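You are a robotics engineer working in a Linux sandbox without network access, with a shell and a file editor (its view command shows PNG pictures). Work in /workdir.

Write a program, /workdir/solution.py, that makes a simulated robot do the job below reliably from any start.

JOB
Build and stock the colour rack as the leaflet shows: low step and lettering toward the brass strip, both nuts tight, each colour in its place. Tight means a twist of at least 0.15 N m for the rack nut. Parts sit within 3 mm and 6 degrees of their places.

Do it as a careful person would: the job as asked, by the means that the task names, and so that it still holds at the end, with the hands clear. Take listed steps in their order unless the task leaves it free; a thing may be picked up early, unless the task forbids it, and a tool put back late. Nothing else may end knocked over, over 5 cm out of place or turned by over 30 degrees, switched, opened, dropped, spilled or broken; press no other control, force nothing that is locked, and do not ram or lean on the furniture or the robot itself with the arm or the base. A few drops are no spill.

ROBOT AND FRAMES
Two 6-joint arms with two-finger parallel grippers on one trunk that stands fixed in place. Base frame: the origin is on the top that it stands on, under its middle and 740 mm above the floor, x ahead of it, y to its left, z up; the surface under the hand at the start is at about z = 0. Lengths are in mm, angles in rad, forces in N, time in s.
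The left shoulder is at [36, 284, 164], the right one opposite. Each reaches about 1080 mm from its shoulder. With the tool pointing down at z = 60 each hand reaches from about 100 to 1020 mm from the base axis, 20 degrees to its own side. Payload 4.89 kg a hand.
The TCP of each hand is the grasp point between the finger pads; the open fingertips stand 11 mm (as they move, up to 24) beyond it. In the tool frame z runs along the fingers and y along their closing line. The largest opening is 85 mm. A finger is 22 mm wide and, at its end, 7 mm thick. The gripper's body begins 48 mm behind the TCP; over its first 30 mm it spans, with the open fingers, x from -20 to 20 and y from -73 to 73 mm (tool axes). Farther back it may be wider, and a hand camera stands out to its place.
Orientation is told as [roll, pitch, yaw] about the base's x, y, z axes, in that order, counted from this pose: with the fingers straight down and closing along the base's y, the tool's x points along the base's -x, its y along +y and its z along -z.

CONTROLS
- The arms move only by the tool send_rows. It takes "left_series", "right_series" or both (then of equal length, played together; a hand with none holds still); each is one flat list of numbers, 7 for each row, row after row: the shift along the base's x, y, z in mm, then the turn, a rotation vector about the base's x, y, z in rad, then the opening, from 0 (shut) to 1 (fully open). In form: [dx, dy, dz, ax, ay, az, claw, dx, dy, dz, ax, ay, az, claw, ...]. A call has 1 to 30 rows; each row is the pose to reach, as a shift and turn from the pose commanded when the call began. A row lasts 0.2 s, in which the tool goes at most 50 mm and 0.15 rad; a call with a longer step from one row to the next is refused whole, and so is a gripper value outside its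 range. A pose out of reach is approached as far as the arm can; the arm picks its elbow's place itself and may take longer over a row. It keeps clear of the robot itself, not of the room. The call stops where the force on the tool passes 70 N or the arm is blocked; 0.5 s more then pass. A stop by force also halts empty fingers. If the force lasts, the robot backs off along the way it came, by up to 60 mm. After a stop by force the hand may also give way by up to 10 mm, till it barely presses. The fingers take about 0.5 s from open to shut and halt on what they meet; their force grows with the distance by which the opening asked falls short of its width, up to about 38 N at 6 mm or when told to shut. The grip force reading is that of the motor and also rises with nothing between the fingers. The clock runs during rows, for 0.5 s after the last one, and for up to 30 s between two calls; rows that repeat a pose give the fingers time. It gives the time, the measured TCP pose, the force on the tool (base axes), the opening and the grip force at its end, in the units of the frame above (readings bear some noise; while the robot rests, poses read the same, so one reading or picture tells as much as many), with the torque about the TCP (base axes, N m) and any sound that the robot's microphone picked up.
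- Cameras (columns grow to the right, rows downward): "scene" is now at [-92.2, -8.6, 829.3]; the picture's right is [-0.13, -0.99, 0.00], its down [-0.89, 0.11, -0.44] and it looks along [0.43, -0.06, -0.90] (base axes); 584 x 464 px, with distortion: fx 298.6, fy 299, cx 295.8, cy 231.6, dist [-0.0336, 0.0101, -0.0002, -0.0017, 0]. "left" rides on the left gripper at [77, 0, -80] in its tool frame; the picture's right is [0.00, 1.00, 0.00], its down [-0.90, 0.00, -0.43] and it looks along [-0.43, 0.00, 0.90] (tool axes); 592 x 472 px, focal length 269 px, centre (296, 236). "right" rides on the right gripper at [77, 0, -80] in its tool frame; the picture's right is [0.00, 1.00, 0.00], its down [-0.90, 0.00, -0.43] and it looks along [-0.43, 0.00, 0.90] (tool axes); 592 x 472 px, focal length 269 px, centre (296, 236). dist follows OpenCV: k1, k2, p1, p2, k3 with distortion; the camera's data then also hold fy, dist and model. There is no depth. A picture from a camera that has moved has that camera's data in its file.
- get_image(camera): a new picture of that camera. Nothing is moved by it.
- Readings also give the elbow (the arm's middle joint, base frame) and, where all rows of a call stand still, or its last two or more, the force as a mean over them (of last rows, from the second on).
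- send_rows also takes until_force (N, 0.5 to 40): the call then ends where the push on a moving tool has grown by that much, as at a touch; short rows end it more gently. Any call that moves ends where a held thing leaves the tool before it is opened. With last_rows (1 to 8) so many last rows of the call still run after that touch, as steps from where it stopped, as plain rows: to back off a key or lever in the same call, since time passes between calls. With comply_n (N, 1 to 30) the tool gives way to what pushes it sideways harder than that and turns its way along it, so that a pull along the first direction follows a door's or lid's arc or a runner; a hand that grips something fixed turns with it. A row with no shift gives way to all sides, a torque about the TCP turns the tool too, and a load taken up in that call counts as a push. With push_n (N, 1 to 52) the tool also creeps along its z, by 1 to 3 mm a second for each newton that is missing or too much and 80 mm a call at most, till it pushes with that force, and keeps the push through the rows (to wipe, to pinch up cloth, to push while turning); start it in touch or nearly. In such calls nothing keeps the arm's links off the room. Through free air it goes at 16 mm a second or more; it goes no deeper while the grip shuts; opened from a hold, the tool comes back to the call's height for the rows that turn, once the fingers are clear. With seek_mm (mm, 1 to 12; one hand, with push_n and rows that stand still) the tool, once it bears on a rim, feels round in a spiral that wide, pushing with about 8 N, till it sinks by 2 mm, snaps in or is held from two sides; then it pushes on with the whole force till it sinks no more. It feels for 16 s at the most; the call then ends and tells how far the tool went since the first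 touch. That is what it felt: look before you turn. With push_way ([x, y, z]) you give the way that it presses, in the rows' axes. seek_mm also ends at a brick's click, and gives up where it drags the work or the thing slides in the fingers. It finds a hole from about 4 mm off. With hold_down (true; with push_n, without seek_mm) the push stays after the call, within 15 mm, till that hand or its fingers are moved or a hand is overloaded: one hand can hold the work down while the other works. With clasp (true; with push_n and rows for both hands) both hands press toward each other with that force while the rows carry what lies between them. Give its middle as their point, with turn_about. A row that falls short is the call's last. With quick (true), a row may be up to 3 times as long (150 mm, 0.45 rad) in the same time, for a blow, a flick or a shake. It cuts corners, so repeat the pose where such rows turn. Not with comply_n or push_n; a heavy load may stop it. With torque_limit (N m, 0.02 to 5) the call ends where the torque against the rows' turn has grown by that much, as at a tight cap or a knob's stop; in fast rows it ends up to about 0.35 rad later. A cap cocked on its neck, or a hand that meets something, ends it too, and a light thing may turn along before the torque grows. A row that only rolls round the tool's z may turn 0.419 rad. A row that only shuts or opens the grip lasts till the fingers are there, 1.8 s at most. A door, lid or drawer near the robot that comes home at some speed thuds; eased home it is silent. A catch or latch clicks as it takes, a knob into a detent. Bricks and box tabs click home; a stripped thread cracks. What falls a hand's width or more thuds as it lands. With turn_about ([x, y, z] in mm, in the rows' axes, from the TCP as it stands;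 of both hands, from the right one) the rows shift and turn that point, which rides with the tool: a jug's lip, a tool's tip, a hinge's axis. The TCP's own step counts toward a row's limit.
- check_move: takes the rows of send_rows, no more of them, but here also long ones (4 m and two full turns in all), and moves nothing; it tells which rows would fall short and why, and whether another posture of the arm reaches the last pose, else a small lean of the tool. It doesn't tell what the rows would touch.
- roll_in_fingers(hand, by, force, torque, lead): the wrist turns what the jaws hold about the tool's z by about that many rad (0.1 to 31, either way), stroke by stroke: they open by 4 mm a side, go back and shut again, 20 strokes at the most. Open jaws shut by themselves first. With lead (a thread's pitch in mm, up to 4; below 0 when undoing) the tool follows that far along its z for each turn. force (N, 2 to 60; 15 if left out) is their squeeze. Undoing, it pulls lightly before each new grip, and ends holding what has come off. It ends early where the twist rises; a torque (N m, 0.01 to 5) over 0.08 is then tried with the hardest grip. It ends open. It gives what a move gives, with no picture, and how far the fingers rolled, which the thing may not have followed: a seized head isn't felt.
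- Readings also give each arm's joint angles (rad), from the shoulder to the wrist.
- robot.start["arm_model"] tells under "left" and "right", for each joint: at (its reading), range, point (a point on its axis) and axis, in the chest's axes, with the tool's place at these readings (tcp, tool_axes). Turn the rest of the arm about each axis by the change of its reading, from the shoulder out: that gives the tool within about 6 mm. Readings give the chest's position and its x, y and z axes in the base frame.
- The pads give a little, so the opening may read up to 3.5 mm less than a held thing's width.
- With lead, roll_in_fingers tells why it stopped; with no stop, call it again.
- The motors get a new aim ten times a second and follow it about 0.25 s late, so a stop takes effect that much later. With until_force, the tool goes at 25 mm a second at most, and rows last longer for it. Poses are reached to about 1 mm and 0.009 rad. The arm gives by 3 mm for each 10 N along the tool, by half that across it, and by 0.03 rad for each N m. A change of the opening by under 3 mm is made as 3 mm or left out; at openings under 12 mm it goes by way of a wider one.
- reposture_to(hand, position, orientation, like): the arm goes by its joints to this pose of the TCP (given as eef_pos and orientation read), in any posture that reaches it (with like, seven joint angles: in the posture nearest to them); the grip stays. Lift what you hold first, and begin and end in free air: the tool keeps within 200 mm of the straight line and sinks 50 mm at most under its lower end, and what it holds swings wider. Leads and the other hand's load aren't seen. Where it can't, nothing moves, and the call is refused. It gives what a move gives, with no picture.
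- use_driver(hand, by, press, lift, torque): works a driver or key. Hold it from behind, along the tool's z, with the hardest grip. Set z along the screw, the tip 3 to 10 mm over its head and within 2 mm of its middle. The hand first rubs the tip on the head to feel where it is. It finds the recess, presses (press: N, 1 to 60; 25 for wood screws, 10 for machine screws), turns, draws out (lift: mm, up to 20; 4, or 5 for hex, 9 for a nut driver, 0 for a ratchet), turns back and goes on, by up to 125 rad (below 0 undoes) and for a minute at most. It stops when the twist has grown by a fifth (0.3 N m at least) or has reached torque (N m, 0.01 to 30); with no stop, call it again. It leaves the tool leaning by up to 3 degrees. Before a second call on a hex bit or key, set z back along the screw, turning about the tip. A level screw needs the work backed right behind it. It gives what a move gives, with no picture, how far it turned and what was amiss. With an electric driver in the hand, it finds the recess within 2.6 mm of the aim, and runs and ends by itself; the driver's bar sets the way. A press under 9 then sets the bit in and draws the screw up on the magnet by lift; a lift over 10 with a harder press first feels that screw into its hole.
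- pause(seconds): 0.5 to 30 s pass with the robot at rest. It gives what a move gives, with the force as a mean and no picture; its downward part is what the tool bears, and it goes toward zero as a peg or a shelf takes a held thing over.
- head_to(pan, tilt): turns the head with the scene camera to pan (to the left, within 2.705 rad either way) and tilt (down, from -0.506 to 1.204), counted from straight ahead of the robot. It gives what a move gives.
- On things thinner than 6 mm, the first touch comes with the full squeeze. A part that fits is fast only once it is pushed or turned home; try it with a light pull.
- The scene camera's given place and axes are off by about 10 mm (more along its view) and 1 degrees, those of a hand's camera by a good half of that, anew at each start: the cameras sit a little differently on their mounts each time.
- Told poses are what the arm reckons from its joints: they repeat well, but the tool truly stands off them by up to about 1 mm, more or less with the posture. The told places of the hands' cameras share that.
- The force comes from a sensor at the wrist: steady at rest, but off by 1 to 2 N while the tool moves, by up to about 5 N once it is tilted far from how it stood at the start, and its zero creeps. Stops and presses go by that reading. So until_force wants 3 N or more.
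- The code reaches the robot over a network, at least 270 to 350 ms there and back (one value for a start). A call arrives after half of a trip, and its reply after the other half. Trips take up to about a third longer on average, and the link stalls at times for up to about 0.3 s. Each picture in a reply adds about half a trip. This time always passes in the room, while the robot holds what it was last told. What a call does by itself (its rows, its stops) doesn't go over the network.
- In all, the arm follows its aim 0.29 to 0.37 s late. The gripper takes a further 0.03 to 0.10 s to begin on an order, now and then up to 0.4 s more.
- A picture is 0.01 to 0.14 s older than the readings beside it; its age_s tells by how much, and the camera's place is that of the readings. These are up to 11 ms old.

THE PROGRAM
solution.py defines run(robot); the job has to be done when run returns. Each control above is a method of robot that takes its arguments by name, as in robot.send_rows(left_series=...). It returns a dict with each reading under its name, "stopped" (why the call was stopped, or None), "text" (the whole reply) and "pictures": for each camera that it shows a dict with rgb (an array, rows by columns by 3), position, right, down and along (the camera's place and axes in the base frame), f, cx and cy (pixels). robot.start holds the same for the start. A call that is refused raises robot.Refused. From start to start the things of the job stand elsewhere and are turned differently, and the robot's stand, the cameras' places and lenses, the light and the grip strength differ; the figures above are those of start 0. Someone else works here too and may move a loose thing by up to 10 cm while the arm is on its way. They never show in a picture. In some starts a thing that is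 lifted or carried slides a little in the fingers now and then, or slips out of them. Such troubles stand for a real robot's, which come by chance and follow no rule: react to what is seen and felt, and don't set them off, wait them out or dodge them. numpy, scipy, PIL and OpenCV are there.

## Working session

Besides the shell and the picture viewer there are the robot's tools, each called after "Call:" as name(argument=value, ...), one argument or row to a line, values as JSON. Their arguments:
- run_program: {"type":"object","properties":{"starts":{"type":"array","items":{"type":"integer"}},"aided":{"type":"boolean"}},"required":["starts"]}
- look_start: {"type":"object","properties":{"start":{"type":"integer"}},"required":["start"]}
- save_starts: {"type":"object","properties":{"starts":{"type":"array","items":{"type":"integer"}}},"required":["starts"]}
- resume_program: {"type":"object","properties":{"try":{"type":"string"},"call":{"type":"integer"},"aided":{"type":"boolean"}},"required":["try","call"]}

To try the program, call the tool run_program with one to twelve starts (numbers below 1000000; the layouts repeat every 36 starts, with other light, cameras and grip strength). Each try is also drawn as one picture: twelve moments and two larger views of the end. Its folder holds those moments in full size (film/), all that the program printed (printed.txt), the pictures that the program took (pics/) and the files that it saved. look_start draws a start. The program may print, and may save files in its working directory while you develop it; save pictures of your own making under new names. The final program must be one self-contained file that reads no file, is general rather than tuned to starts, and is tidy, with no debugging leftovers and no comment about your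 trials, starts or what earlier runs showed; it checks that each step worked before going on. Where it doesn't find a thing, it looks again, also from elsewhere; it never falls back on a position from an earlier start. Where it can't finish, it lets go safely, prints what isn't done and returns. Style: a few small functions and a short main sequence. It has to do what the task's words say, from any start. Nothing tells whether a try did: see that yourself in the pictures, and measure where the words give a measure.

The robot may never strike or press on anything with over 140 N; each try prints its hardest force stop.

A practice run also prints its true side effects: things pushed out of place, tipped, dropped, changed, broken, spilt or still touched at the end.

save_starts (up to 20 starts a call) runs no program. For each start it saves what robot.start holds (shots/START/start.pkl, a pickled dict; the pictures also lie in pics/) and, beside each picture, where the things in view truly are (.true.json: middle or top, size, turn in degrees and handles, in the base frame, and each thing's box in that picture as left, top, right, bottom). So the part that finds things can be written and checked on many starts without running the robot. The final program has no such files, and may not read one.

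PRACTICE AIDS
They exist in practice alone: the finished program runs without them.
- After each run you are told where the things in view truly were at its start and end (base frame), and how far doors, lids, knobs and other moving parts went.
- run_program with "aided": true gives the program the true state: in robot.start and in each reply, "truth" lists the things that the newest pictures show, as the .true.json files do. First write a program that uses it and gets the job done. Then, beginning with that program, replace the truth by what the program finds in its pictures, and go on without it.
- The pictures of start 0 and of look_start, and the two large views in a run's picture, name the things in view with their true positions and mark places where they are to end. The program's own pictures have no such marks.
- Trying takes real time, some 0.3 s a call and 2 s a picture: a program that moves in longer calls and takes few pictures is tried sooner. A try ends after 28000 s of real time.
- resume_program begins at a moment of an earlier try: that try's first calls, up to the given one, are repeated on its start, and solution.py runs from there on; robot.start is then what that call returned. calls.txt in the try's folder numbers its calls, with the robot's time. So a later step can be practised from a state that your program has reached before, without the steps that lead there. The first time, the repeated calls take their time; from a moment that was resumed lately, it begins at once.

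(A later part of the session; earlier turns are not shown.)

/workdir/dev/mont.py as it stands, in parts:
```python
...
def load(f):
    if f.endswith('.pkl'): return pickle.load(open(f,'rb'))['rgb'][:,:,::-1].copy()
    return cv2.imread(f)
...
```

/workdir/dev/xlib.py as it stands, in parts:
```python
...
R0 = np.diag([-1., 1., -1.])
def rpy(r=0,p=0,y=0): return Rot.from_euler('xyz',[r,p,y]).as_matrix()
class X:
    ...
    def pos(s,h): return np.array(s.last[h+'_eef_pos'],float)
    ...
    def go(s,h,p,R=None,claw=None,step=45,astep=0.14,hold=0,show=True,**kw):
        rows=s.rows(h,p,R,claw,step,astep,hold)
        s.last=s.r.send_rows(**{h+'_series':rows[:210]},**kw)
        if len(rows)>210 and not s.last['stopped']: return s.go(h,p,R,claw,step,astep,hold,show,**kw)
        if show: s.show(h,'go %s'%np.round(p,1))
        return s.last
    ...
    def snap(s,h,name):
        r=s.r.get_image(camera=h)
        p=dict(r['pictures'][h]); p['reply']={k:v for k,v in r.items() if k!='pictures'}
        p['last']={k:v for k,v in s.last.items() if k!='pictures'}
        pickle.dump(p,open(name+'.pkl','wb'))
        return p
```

View /workdir/tmp/a.png

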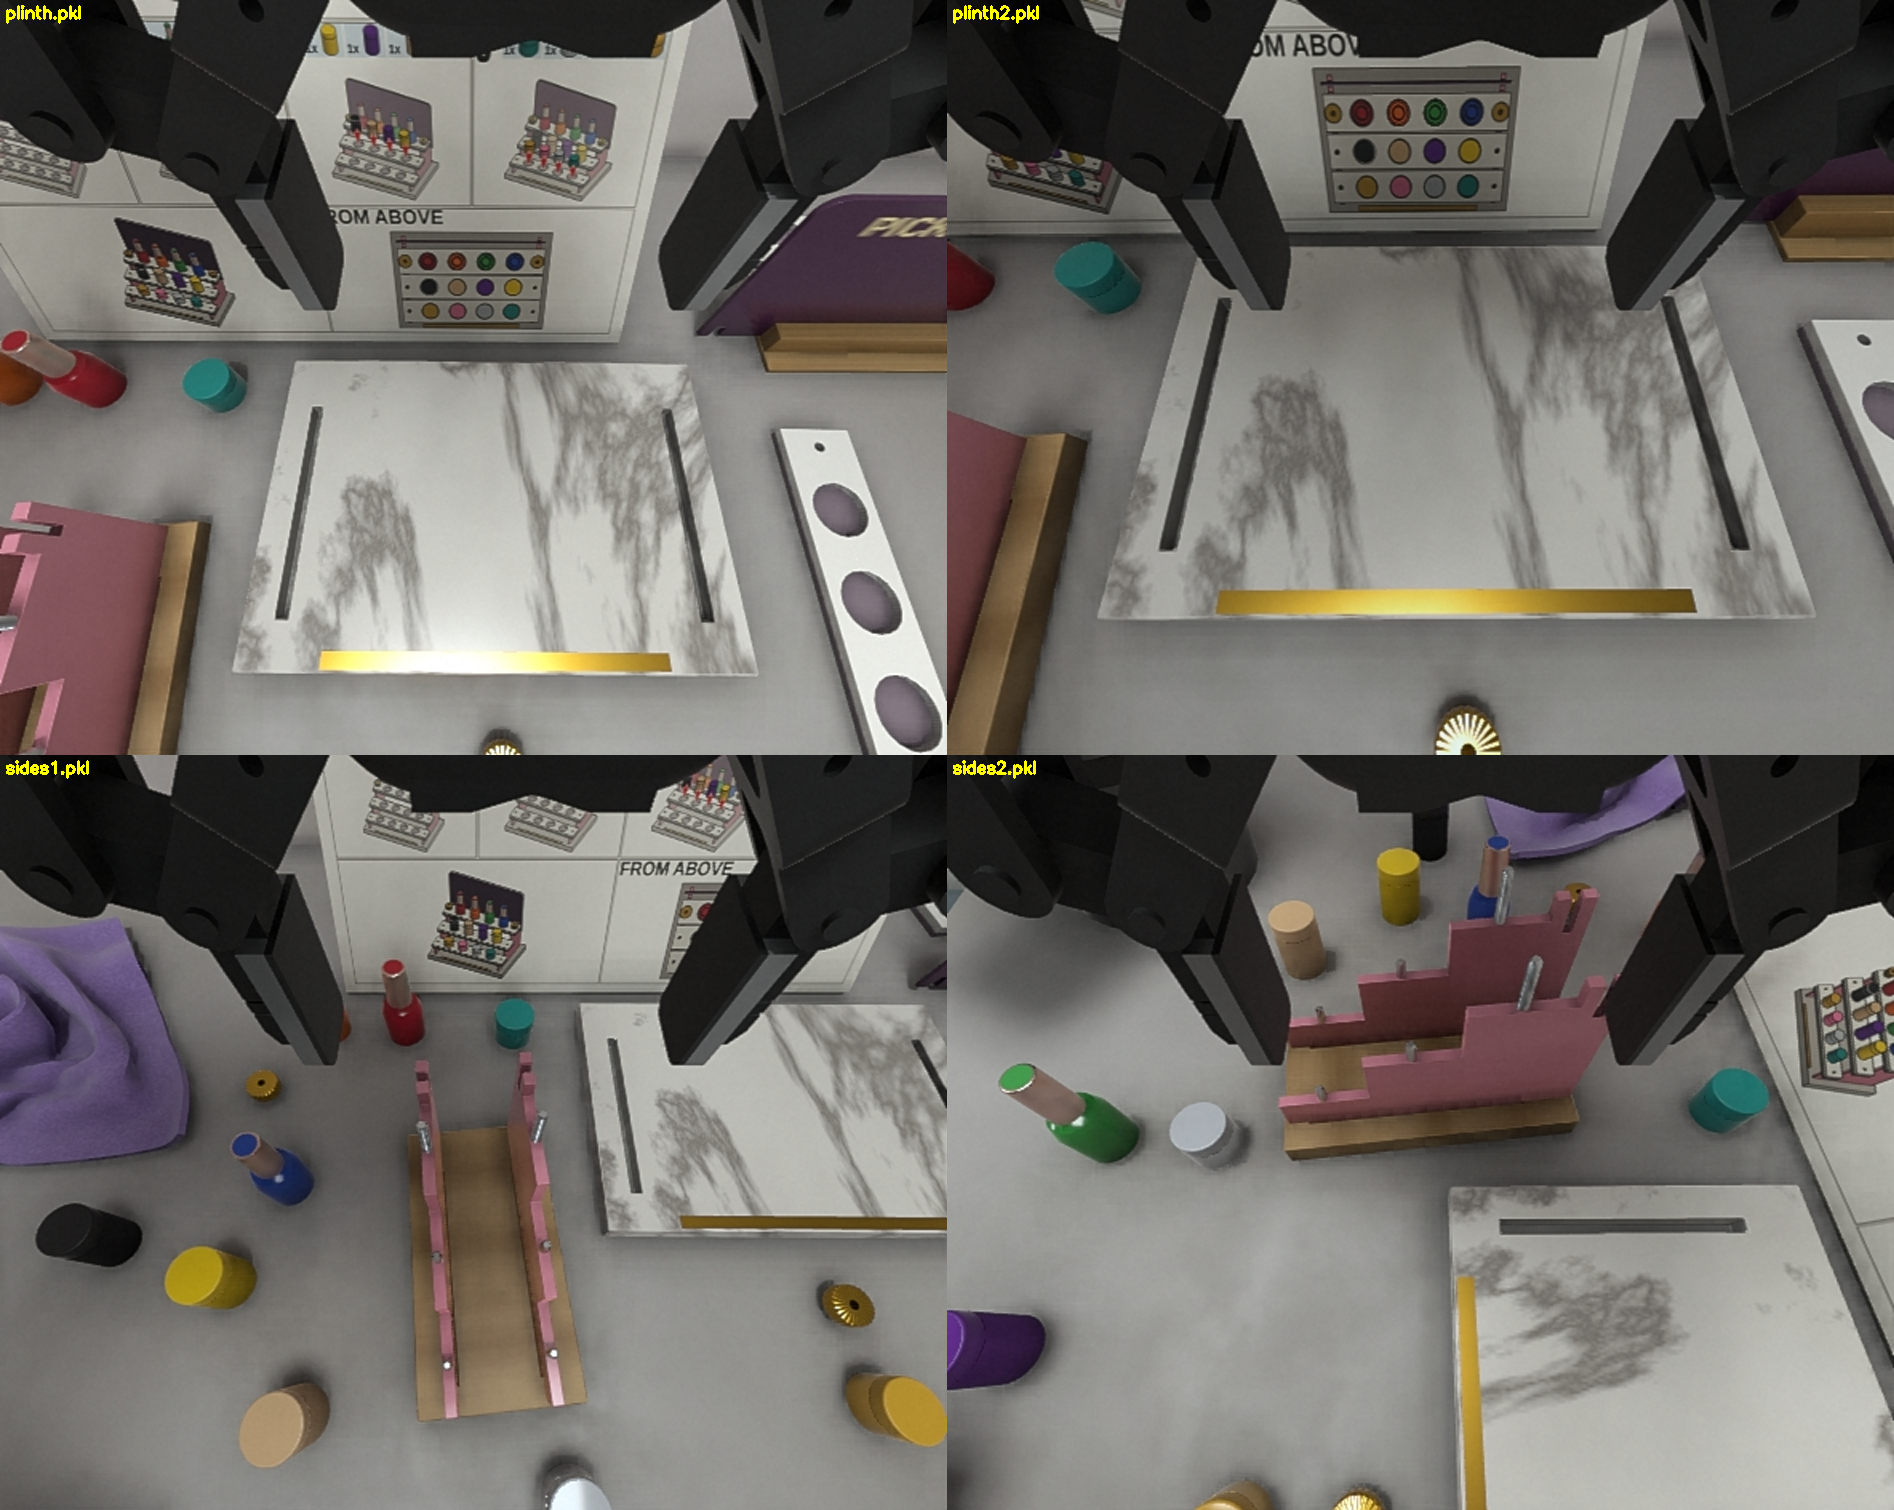

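View /workdir/tmp/b.png

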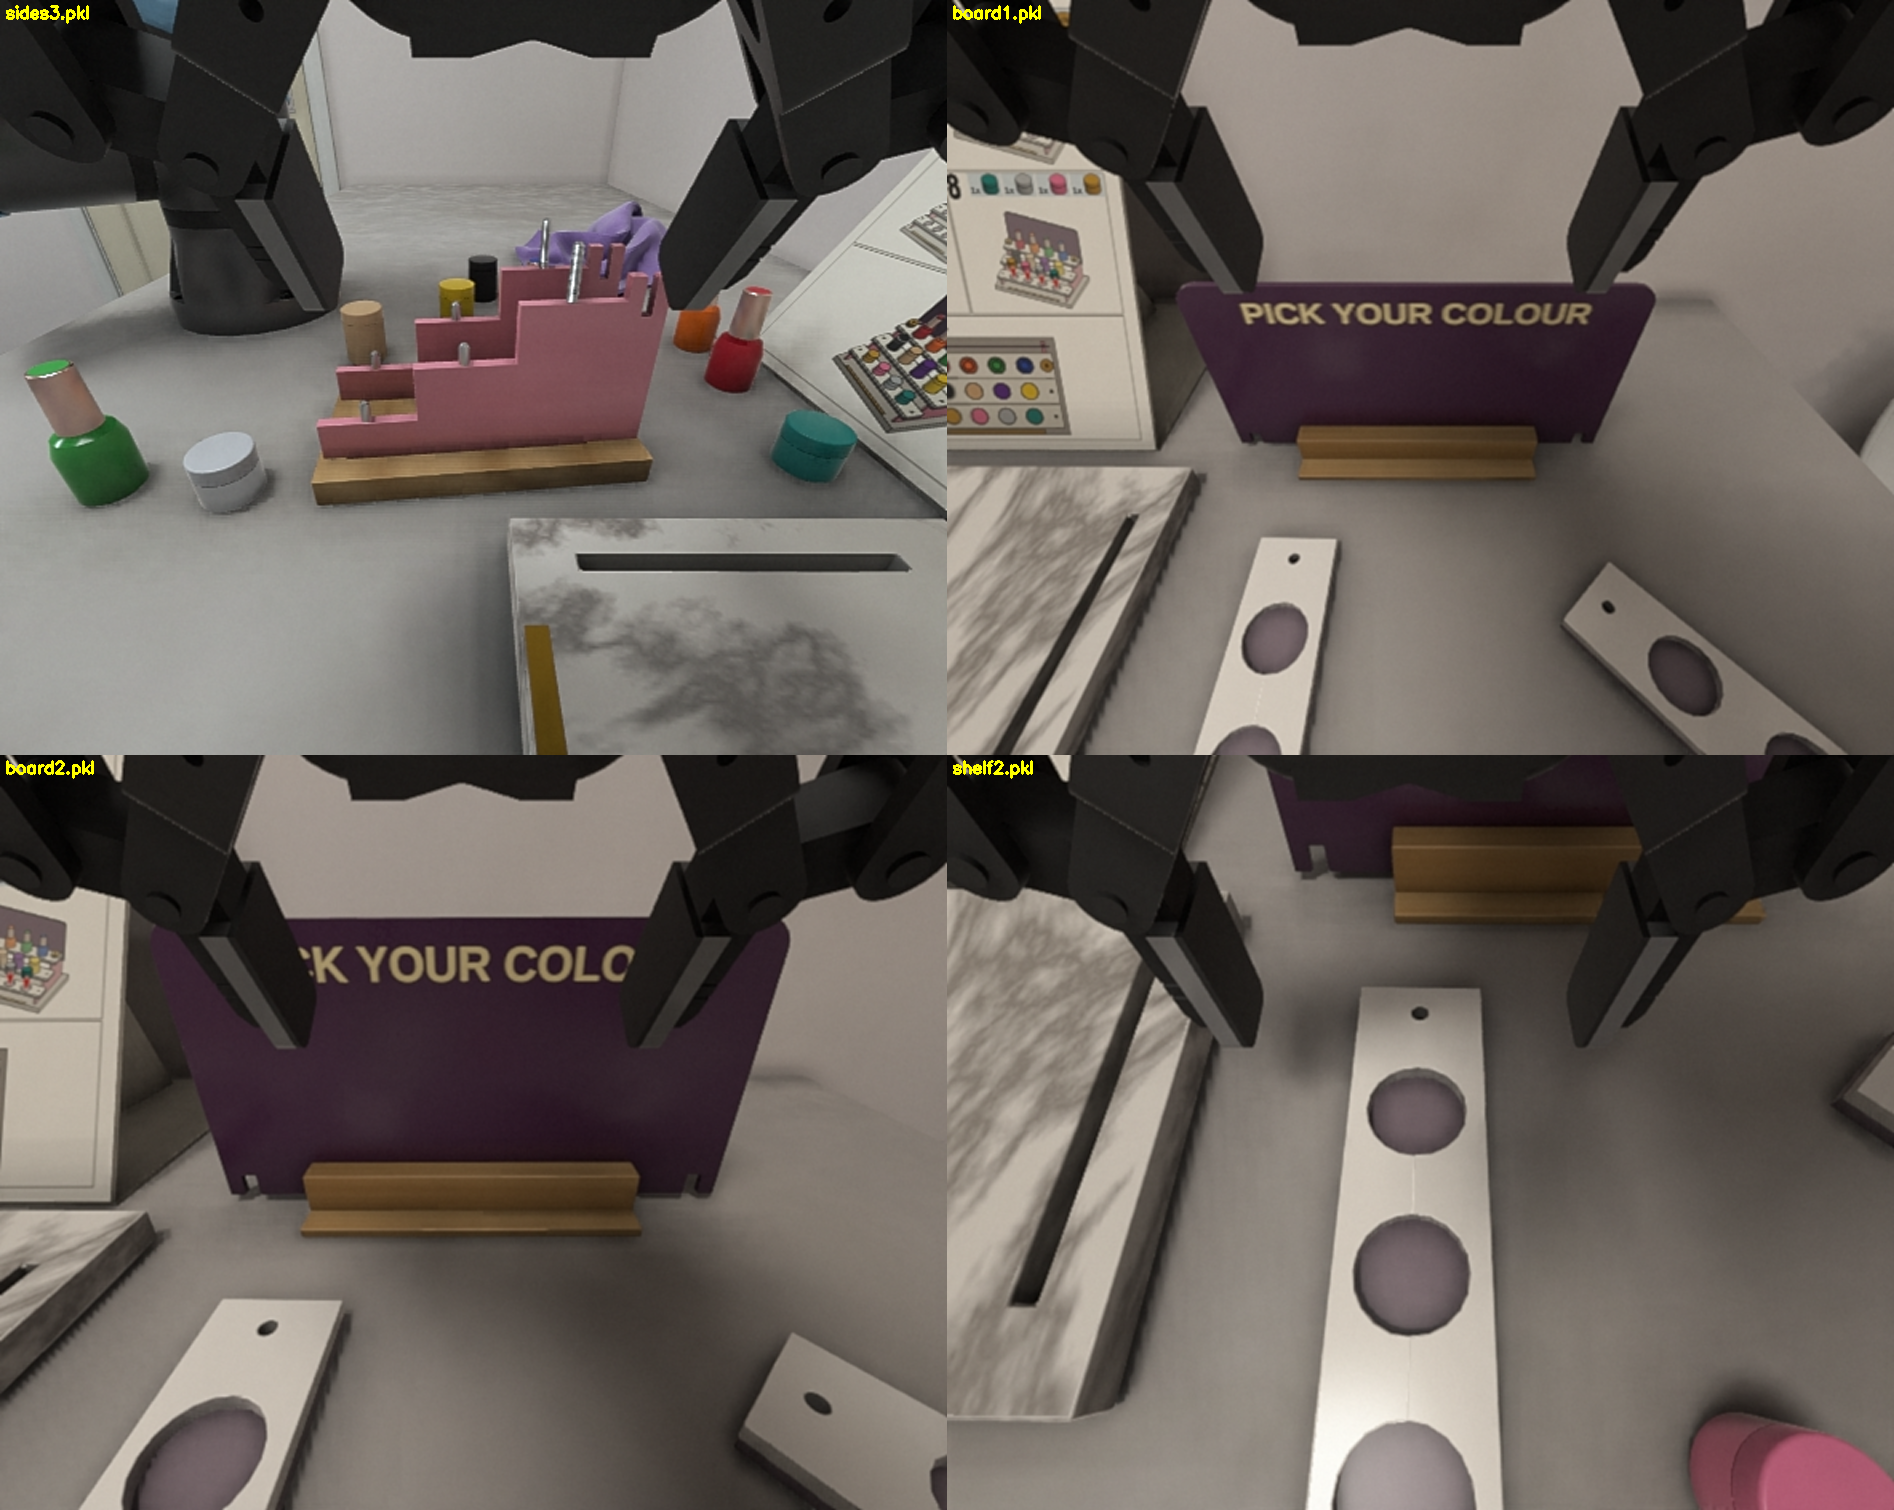

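```bash
cd /workdir; python3 - <<'EOF'
import json,numpy as np,cv2
im=np.full((900,1500,3),255,np.uint8)
def P(x,y): return (int(750-y),int(800-x))
for s in range(24):
    T={}
    for c in ('scene','left','right'):
        for t in json.load(open(f'shots/{s}/pics/000_{c}.true.json'))['things']:
            T[(t['name'],tuple(t['centre']))]=t
    out=[]
    for t in T.values():
        n=t['name']; x,y,z=t['centre']
        if n in('marble plinth','stepped side','rack shelf','back board'):
            out.append('%s(%d,%d,%d%s)'%(n.split()[1][:3],x,y,t['yaw'],'' if not t['tilt'] else ' t%d'%t['tilt']))
            w,l=t['size'][:2]; a=np.radians(t['yaw']); R=np.array([[np.cos(a),-np.sin(a)],[np.sin(a),np.cos(a)]])
            pts=[P(*(R@np.array([i*w/2,j*l/2])+[x,y])) for i,j in((1,1),(1,-1),(-1,-1),(-1,1))]
            cv2.polylines(im,[np.array(pts)],True,{'marble plinth':(0,0,0),'stepped side':(200,100,255),'rack shelf':(150,150,150),'back board':(120,0,120)}[n],1)
        else:
            cv2.circle(im,P(x,y),15,(0,160,0) if 'pot' in n else (255,0,0) if 'jar' in n else (0,0,255) if 'bott' in n else (0,200,200),2)
    print(s,len(T),' '.join(out),[t['name'] for t in T.values() if 'pot' not in t['name'] and 'jar' not in t['name']][7:])
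for y in(420,-420): cv2.circle(im,P(60,y),75,(0,0,0),3)
cv2.circle(im,P(0,0),5,(0,0,0),3)
for x in range(0,800,100): cv2.putText(im,str(x),P(x,740),0,0.5,(0,0,0))
for y in range(-700,800,100): cv2.putText(im,str(y),P(-80,y),0,0.5,(0,0,0))
cv2.imwrite('tmp/a.png',im)
EOF
```

```text
0 16 pli(376,-5,-90) sid(272,231,-84) sid(278,179,-84) she(294,-215,-1) she(592,-329,-85) she(297,-460,42) boa(494,-285,-90 t2) ['red lacquer bottle']
1 16 pli(402,-186,-90) sid(337,75,-93) sid(334,23,-93) she(368,-366,0) she(311,-442,0) she(379,-603,-48) boa(596,-447,-106 t2) ['red lacquer bottle']
2 16 pli(364,-128,-85) sid(279,177,-80) sid(288,125,-80) she(316,-310,0) she(292,-396,-2) she(203,-527,176) boa(508,-434,-82 t2) ['red lacquer bottle']
3 16 pli(378,-111,-94) sid(344,124,-88) sid(346,73,-88) she(313,-310,8) she(327,-391,-1) she(363,-459,3) boa(558,-404,-74 t2) ['red lacquer bottle']
4 16 pli(417,-168,-94) sid(385,70,-93) sid(382,18,-93) she(319,-359,-2) she(304,-620,1) she(281,-513,-4) boa(594,-447,-59 t2) ['red lacquer bottle']
5 16 pli(413,-69,-85) sid(386,173,-86) sid(389,121,-86) she(385,-259,1) she(362,-329,-2) she(328,-502,89) boa(585,-324,-110 t2) ['red lacquer bottle', 'orange lacquer bottle', 'green lacquer bottle']
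6 16 pli(330,-71,-83) sid(266,175,-80) sid(275,124,-80) she(324,-259,2) she(286,-339,0) she(297,-410,1) boa(524,-308,-72 t2) ['red lacquer bottle']
7 16 pli(401,-70,-90) sid(339,181,-90) sid(339,129,-90) she(262,-256,5) she(276,-344,6) she(287,-491,-167) boa(595,-348,-109 t2) ['red lacquer bottle']
8 16 pli(406,-254,-93) sid(335,-22,-87) sid(338,-74,-87) she(344,-463,1) she(281,-553,180) she(274,-693,6) boa(519,-599,-94 t2) ['red lacquer bottle']
9 16 pli(415,-65,-92) sid(362,159,-90) sid(362,107,-90) she(331,-262,-1) she(291,-329,2) she(343,-476,-32) boa(590,-326,-90 t2) ['red lacquer bottle']
10 16 pli(418,-175,-86) sid(325,68,-82) sid(332,16,-82) she(374,-368,0) she(338,-441,-2) she(320,-543,-17) boa(577,-455,-92 t2) ['red lacquer bottle', 'orange lacquer bottle']
11 16 pli(422,-56,-90) sid(339,181,-90) sid(339,129,-90) she(351,-229,0) she(272,-324,1) she(335,-441,8) boa(607,-298,-80 t2) ['red lacquer bottle']
12 16 pli(403,-163,-83) sid(339,81,-90) sid(339,29,-90) she(399,-364,3) she(333,-435,1) she(413,-564,-150) boa(626,-391,-78 t2) ['red lacquer bottle']
13 16 pli(414,-181,-95) sid(361,61,-92) sid(359,9,-92) she(366,-362,-1) she(365,-432,-1) she(384,-606,74) boa(639,-406,-59 t2) ['red lacquer bottle']
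14 16 pli(367,-112,-88) sid(258,159,-92) sid(256,107,-92) she(304,-308,0) she(268,-386,-4) boa(576,-335,-120 t2) ['orange lacquer bottle']
15 16 pli(412,-116,-88) sid(355,158,-107) sid(339,109,-107) she(354,-314,-1) she(436,-387,5) she(345,-476,5) boa(617,-391,-90 t2) ['red lacquer bottle']
16 16 pli(426,-71,-88) sid(364,178,-104) sid(352,127,-104) she(391,-511,-173) she(252,-337,-5) she(392,-435,0) boa(588,-325,-104 t2) ['red lacquer bottle']
17 16 pli(405,-71,-98) sid(363,170,-85) sid(367,118,-85) she(297,-270,-2) she(353,-334,0) she(275,-421,-2) boa(565,-350,-94 t2) ['red lacquer bottle']
18 16 pli(409,-160,-85) sid(335,86,-84) sid(341,34,-84) she(388,-350,-4) she(269,-431,-175) she(362,-534,3) boa(651,-395,-88 t2) ['red lacquer bottle']
19 16 pli(407,35,-92) sid(298,280,-94) sid(295,228,-94) she(335,-189,19) she(342,-423,-24) she(379,-306,-2) boa(637,-193,-117 t2) ['red lacquer bottle', 'orange lacquer bottle']
20 16 pli(387,-76,-95) sid(340,167,-85) sid(345,115,-85) she(374,-261,-2) she(296,-349,3) she(277,-486,3) boa(598,-336,-66 t2) ['red lacquer bottle']
21 16 pli(362,-99,-94) sid(289,131,-90) sid(289,79,-90) she(236,-299,2) she(371,-364,1) she(291,-477,-157) boa(554,-380,-99 t2) ['red lacquer bottle']
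22 16 pli(368,-98,-90) sid(286,153,-92) sid(284,101,-92) she(286,-305,-5) she(303,-388,-4) she(330,-511,23) boa(536,-360,-116 t2) ['red lacquer bottle']
23 16 pli(370,45,-89) sid(303,287,-94) sid(300,235,-94) she(317,-162,2) she(303,-280,-14) she(396,-447,177) boa(509,-218,-95 t2) ['orange lacquer bottle']
```

View /workdir/tmp/a.png

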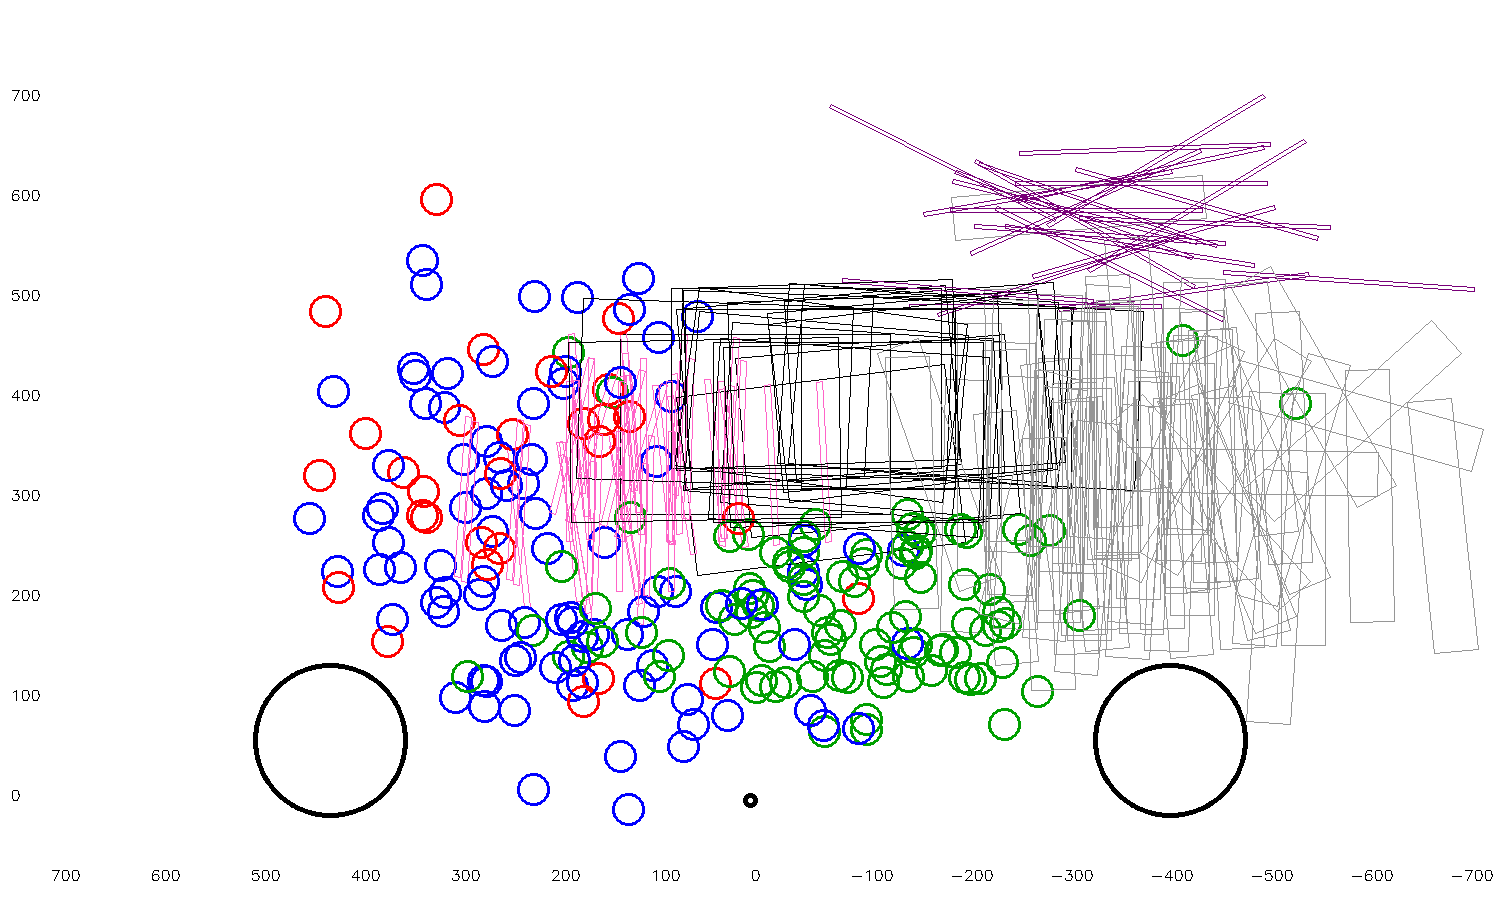

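View /workdir/runs/004_start0/film.png

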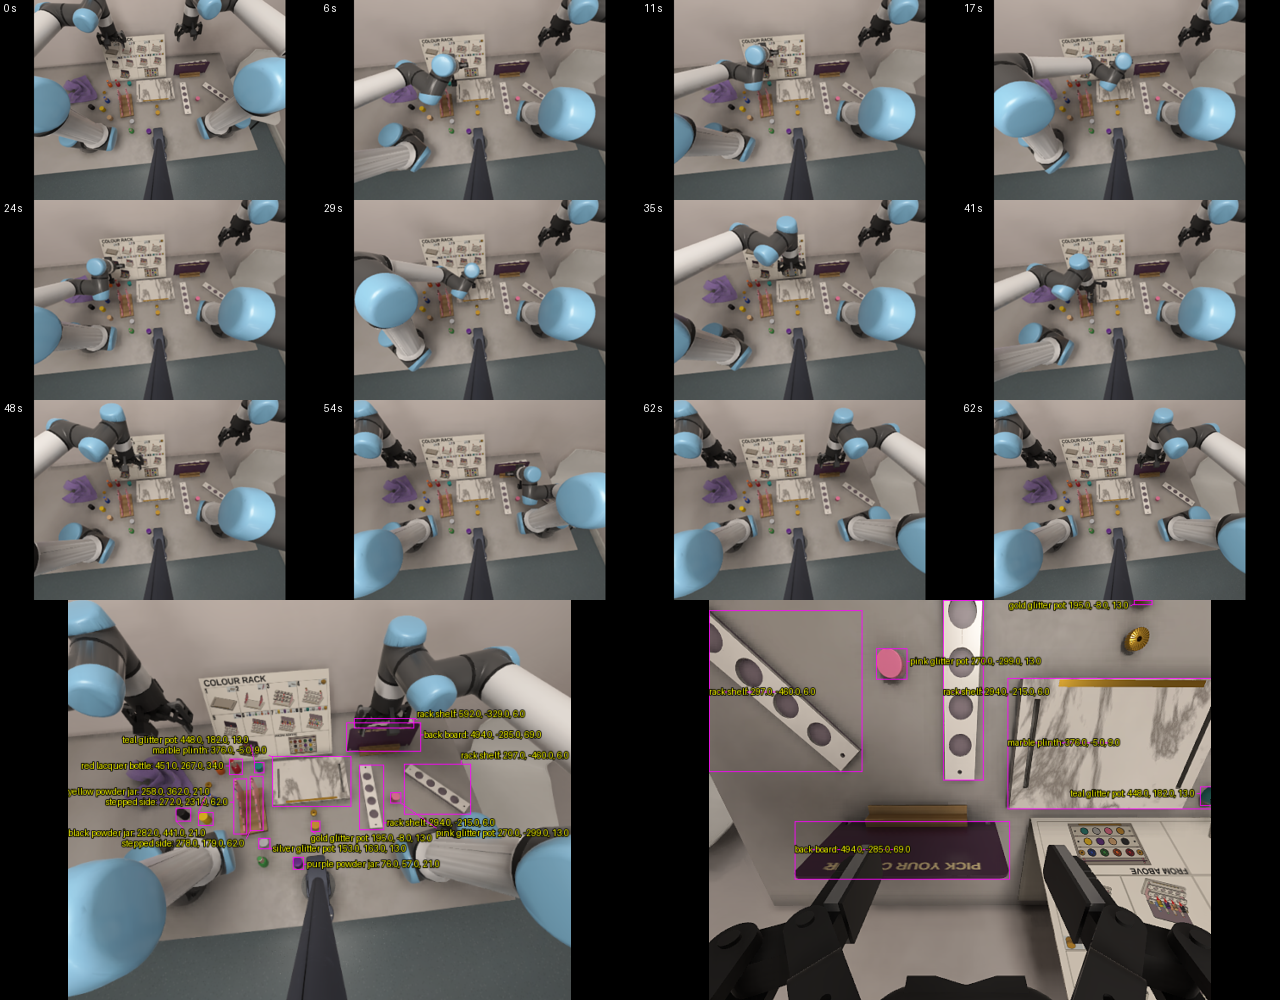

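```bash
cd /workdir; cat > dev/e2.py <<'EOF'
CAM=np.array([77.,0,-80]); ALONG=np.array([-0.4305,0,0.9026])
def viewpose(target,dist,yaw,tilt,up=0.15):
    # camera aims so that the target lies 'up' rad off its axis, away from the fingers; tilt = ray's angle from vertical
    R=rpy(0,-(tilt+up-0.445),yaw); d=rpy(0,-tilt,yaw)@np.array([0,0,-1.])
    c=np.array(target)-dist*d
    return c-R@R0@CAM,R
def run(robot):
    x=X(robot)
    def view(h,name,*a,**k):
        p,R=viewpose(*a,**k); x.go(h,p,R,hold=2); x.snap(h,name)
    x.go('right',[420,-520,350],rpy())
    x.go('left',[420,200,330],rpy())
    for h in('left','right'):
        for i,(yaw,dist,tilt) in enumerate([(0,260,0.3),(0,200,0.0),(0.8,260,0.3),(1.57,300,0.2),(-0.8,260,0.3),(-1.57,300,0.2),(0,230,0.6)]):
            view(h,'cal_%s%d'%(h,i),[376,-5,18],dist,yaw,tilt)
        if h=='left':
            x.go(h,[350,100,250],rpy())
            view(h,'s0',[278,179,62],190,1.67,0.9)
            view(h,'s1',[278,179,62],190,1.3,0.7)
            view(h,'s2',[278,179,62],200,2.0,0.7)
            view(h,'s3',[330,185,90],150,1.67,0.8)
            view(h,'s4',[230,175,50],150,1.67,0.8)
            x.go(h,[300,150,220],rpy(0,0,0.8))
            view(h,'s5',[300,180,80],170,0.1,0.3)
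            view(h,'s6',[300,180,80],170,0.5,0.5)
            x.go(h,[300,150,220],rpy(0,0,0))
            view(h,'nut0',[245,-5,10],130,0,0.6)
            view(h,'nut1',[245,-5,10],120,-0.5,0.2)
            x.go(h,[300,0,200],rpy(0,0,0))
            view(h,'slotL',[376,110,18],130,0,0.1)
            view(h,'slotR',[376,-120,18],130,0,0.1)
            x.go(h,[300,0,250],rpy(0,0,0))
            x.go(h,[250,100,250],rpy(0,0,-1.5))
            view(h,'mast0',[0,0,80],380,-2.4,0.9)
            view(h,'mast1',[0,0,250],380,-2.4,1.2)
            x.go(h,[300,150,300],rpy(0,0,-1))
            x.go(h,[400,450,300],rpy(0,0,0))
            x.go('right',[400,-200,300],rpy(0,0,0))
    h='right'
    x.go(h,[350,-200,250],rpy())
    view(h,'sh0',[294,-215,11],230,1.57,0.3)
    view(h,'sh1',[380,-215,11],130,1.57,0.5)
    view(h,'sh2',[380,-215,11],130,0,0.3)
    x.go(h,[350,-200,200],rpy())
    view(h,'b0',[494,-285,60],230,0,0.8)
    view(h,'b1',[494,-175,20],150,0,0.9)
    view(h,'b2',[494,-395,20],150,0,0.9)
    x.go(h,[380,-300,250],rpy())
    for p in([155,360,30],[76,57,30],[150,-300,20],[-10,120,30]):
        rows=[float(v) for v in list(np.array([p[0],p[1],250])-x.pos(h))+[0,0,0,1]+list(np.array(p)-x.pos(h))+[0,0,0,1]]
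        r=robot.check_move(right_series=rows); print(p,{k:v for k,v in r.items() if k!='truth'})
EOF
cat dev/xlib.py dev/e2.py > solution.py
```

```text
(no output)
```

Call:
run_program(
  starts=[0],
)

```text
start 0: the program ran to its end; ended at 144 s after 84 calls; force stops 0; side effects: none; picture: runs/005_start0/film.png
truly, at the start (base frame, mm): marble plinth middle [376.0, -5.0, 9.0], turned -90.0 degrees; stepped side middle [272.0, 231.0, 62.0], turned -84.0 degrees; stepped side middle [278.0, 179.0, 62.0], turned -84.0 degrees; rack shelf middle [294.0, -215.0, 6.0], turned -1.0 degrees; rack shelf middle [592.0, -329.0, 6.0], turned -85.0 degrees; rack shelf middle [297.0, -460.0, 6.0], turned 42.0 degrees; back board middle [494.0, -285.0, 69.0], turned -90.0 degrees; gold glitter pot middle [195.0, -8.0, 13.0], turned -155.0 degrees; pink glitter pot middle [270.0, -299.0, 13.0], turned -161.0 degrees; silver glitter pot middle [153.0, 163.0, 13.0], turned 66.0 degrees; teal glitter pot middle [448.0, 182.0, 13.0], turned 117.0 degrees; black powder jar middle [282.0, 441.0, 21.0], turned -134.0 degrees; beige powder jar middle [189.0, 307.0, 21.0], turned 95.0 degrees; purple powder jar middle [76.0, 57.0, 21.0], turned -98.0 degrees; yellow powder jar middle [258.0, 362.0, 21.0], turned 25.0 degrees; red lacquer bottle middle [451.0, 267.0, 34.0], turned 9.0 degrees
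truly, at the end (base frame, mm): marble plinth middle [376.0, -5.0, 9.0], turned -90.0 degrees; stepped side middle [272.0, 231.0, 62.0], turned -84.0 degrees; stepped side middle [278.0, 179.0, 62.0], turned -84.0 degrees; rack shelf middle [294.0, -215.0, 6.0], turned -1.0 degrees; rack shelf middle [297.0, -460.0, 6.0], turned 42.0 degrees; back board middle [504.0, -287.0, 69.0], turned -91.0 degrees; gold glitter pot middle [195.0, -8.0, 13.0], turned -155.0 degrees; pink glitter pot middle [270.0, -299.0, 13.0], turned -161.0 degrees; silver glitter pot middle [153.0, 163.0, 13.0], turned 66.0 degrees; teal glitter pot middle [448.0, 182.0, 13.0], turned 117.0 degrees; black powder jar middle [282.0, 441.0, 21.0], turned -134.0 degrees; purple powder jar middle [76.0, 57.0, 21.0], turned -98.0 degrees; yellow powder jar middle [258.0, 362.0, 21.0], turned 25.0 degrees; red lacquer bottle middle [451.0, 267.0, 34.0], turned 9.0 degrees; orange lacquer bottle middle [453.0, 327.0, 34.0], turned -28.0 degrees; green lacquer bottle middle [91.0, 167.0, 34.0], turned -49.0 degrees
 None []
go [ 419.  -215.    55.6] | t 129.6 right [418.6, -214.3, 55.4] [-0.001, -0.006, 0.005] F [-0.3, 0.3, -0.1] M [-0.03, -0.01, 0.01] op 85.0 0.2 stop None []
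go [ 350 -200  200] | t 132.0 right [350.5, -200.6, 200.5] [0.003, -0.004, -0.004] F [0.0, 0.3, -0.3] M [-0.03, 0.02, 0.0] op 85.0 0.1 stop None []
go [ 435.1 -285.   187.5] | t 134.2 right [435.0, -285.4, 188.1] [-0.007, -0.499, 0.003] F [-0.4, 0.8, -0.5] M [-0.1, -0.05, -0.05] op 85.0 0.0 stop None []
go [ 485.3 -175.    91.2] | t 136.9 right [484.7, -174.5, 90.7] [0.005, -0.606, 0.002] F [-0.9, 0.4, -0.6] M [-0.04, -0.1, -0.03] op 85.0 0.5 stop None []
go [ 485.3 -395.    91.2] | t 139.9 right [486.1, -395.2, 91.3] [-0.004, -0.606, -0.002] F [0.2, 0.8, -1.5] M [-0.1, -0.08, -0.04] op 85.0 0.1 stop None []
go [ 380 -300  250] | t 142.6 right [378.7, -300.2, 250.4] [-0.002, -0.002, 0.0] F [0.3, 0.4, -0.8] M [-0.04, 0.05, 0.0] op 85.0 0.1 stop None []
[155, 360, 30] {'stopped': None, 'text': 'right hand would fall short: row 1, 2 (row 1: the arm would meet the other arm; short by 128.0 mm and 0.0 rad; no clear posture reaches the last pose from here)', 'right hand would fall short': 'row 1, 2 (row 1: the arm would meet the other arm; short by 128.0 mm and 0.0 rad; no clear posture reaches the last pose from here)', 'pictures': {}}
[76, 57, 30] {'stopped': None, 'text': 'every row is in reach', 'every row is in reach': '', 'pictures': {}}
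[150, -300, 20] {'stopped': None, 'text': "right hand would fall short: row 2 (row 2: the arm would meet the robot's body; short by 214.0 mm and 0.0 rad; no clear posture reaches the last pose from here; it does with the tool turned by [-0.524, 0.0, 0.0] rad about the base axes)", 'right hand would fall short': "row 2 (row 2: the arm would meet the robot's body; short by 214.0 mm and 0.0 rad; no clear posture reaches the last pose from here; it does with the tool turned by [-0.524, 0.0, 0.0] rad about the base axes)", 'pictures': {}}
[-10, 120, 30] {'stopped': None, 'text': 'right hand would fall short: row 1, 2 (row 1: the arm would meet the other arm; short by 55.0 mm and 0.0 rad; no clear posture reaches the last pose from here; it does with the tool turned by [-0.262, 0.0, 0.0] rad about the base axes)', 'right hand would fall short': 'row 1, 2 (row 1: the arm would meet the other arm; short by 55.0 mm and 0.0 rad; no clear posture reaches the last pose from here; it does with the tool turned by [-0.262, 0.0, 0.0] rad about the base axes)', 'pictures': {}}
```

```bash
cd /workdir; D=runs/005_start0; cut -c1-150 $D/printed.txt | head -24
python3 dev/mont.py $D/mast0.pkl $D/mast1.pkl $D/nut0.pkl $D/s3.pkl  -s 1.5 -r -o tmp/a.png
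```

```text
go [ 420 -520  350] | t 2.5 right [419.4, -519.1, 350.0] [0.003, -0.002, 0.0] F [0.3, 0.2, -0.3] M [-0.01, 0.08, 0.0] op 85.0 0.1 stop None []
go [420 200 330] | t 4.1 left [420.1, 200.4, 329.2] [0.0, -0.005, 0.002] F [0.4, 0.2, 0.2] M [-0.02, 0.07, -0.01] op 85.0 0.1 stop None []
go [376.6  -5.  186.8] | t 6.8 left [376.1, -5.0, 187.5] [-0.002, -0.002, 0.002] F [0.4, 0.7, -0.3] M [-0.11, 0.08, -0.01] op 85.0 0.1 stop None []
go [426.4  -5.  119.1] | t 9.4 left [426.5, -5.4, 119.1] [0.003, 0.293, -0.002] F [-0.5, -0.3, -0.8] M [0.05, -0.07, -0.01] op 85.0 0.1 stop None []
go [376.4  -4.6 186.8] | t 12.8 left [376.8, -4.6, 187.2] [0.0, -0.002, 0.797] F [0.2, -0.6, -0.8] M [0.08, 0.03, -0.01] op 85.0 0.1 stop None []
go [376.    4.5 225.1] | t 16.0 left [375.9, 4.9, 225.0] [0.002, 0.098, 1.572] F [-0.1, 0.3, -1.0] M [-0.07, -0.01, -0.01] op 85.0 0.1 stop None []
go [376.4  -5.4 186.8] | t 21.3 left [376.4, -5.6, 186.9] [-0.005, -0.007, -0.805] F [-0.2, -0.2, -0.2] M [0.02, -0.02, -0.01] op 85.0 0.0 stop None [
go [376.  -14.5 225.1] | t 24.6 left [375.8, -14.5, 225.0] [0.002, 0.092, -1.564] F [0.7, 0.0, -0.1] M [0.0, 0.1, 0.0] op 85.0 0.1 stop None []
go [343.6  -5.  154.6] | t 28.9 left [343.4, -5.2, 154.8] [-0.004, -0.302, -0.003] F [0.1, -0.5, 0.1] M [0.08, 0.01, -0.01] op 85.0 0.1 stop None []
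go [350 100 250] | t 31.3 left [349.5, 99.9, 249.5] [0.002, -0.003, 0.0] F [0.3, 0.1, -0.6] M [-0.01, 0.04, -0.01] op 85.0 0.1 stop None []
go [282.  139.2 158.1] | t 35.3 left [282.7, 139.1, 158.0] [0.002, -0.602, 1.668] F [-0.7, -1.0, -0.3] M [0.15, -0.06, -0.08] op 85.0 0.0 stop None []
go [272.6 159.6 164.1] | t 37.9 left [273.0, 159.8, 164.5] [-0.002, -0.41, 1.304] F [0.0, -1.2, -1.2] M [0.22, -0.04, 0.01] op 85.0 0.0 stop None []
go [289.  154.9 171.8] | t 40.8 left [288.6, 154.7, 172.0] [-0.002, -0.402, 1.998] F [-0.1, -0.6, -0.9] M [0.14, 0.01, -0.04] op 85.0 0.0 stop None []
go [330.1 183.5 161.7] | t 43.4 left [330.2, 183.5, 161.9] [0.003, -0.505, 1.674] F [-0.7, -1.8, -0.5] M [0.25, -0.1, -0.06] op 85.0 0.1 stop None []
go [230.1 173.5 121.7] | t 46.0 left [230.5, 174.1, 121.5] [0.004, -0.505, 1.665] F [-0.3, -1.4, -0.3] M [0.17, -0.06, -0.05] op 85.0 0.1 stop None []
go [300 150 220] | t 49.1 left [299.7, 149.4, 219.6] [0.0, 0.002, 0.799] F [-1.1, 0.6, -0.5] M [-0.09, -0.18, -0.01] op 85.0 0.1 stop None []
go [327.  182.7 162.8] | t 51.6 left [327.2, 182.7, 162.4] [-0.005, -0.007, 0.105] F [-0.9, -0.9, 0.5] M [0.1, -0.14, 0.01] op 85.0 0.0 stop None []
go [308.9 184.9 166.5] | t 54.5 left [308.6, 184.7, 167.0] [0.005, -0.203, 0.496] F [0.8, -0.1, 0.0] M [-0.02, 0.12, 0.01] op 85.0 0.0 stop None []
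go [300 150 220] | t 56.8 left [300.1, 150.1, 220.3] [-0.004, 0.0, 0.0] F [0.5, 0.7, -0.3] M [-0.11, 0.06, -0.03] op 85.0 0.0 stop None []
go [269.1  -5.   64.1] | t 59.3 left [268.6, -4.3, 63.7] [0.005, -0.303, 0.0] F [-0.3, 0.1, 0.6] M [-0.02, 0.01, -0.01] op 85.0 0.0 stop None []
go [284.7 -26.7  40.7] | t 62.3 left [285.0, -27.0, 41.2] [-0.005, 0.094, -0.496] F [0.1, 0.1, -0.1] M [-0.04, 0.0, -0.02] op 85.0 0.0 stop None []
go [300   0 200] | t 64.7 left [299.6, 0.4, 199.0] [0.003, -0.002, 0.0] F [-0.5, -0.4, -0.7] M [0.08, -0.09, -0.05] op 85.0 0.1 stop None []
go [423.1 110.   53.9] | t 67.2 left [423.6, 109.5, 54.4] [-0.002, 0.196, -0.003] F [-0.1, -1.2, -0.1] M [0.15, -0.02, -0.04] op 85.0 0.1 stop None []
go [ 423.1 -120.    53.9] | t 70.4 left [422.9, -120.1, 54.0] [-0.002, 0.196, -0.003] F [0.3, 0.4, -0.8] M [-0.04, 0.03, 0.02] op 85.0 0.0 stop None [
```

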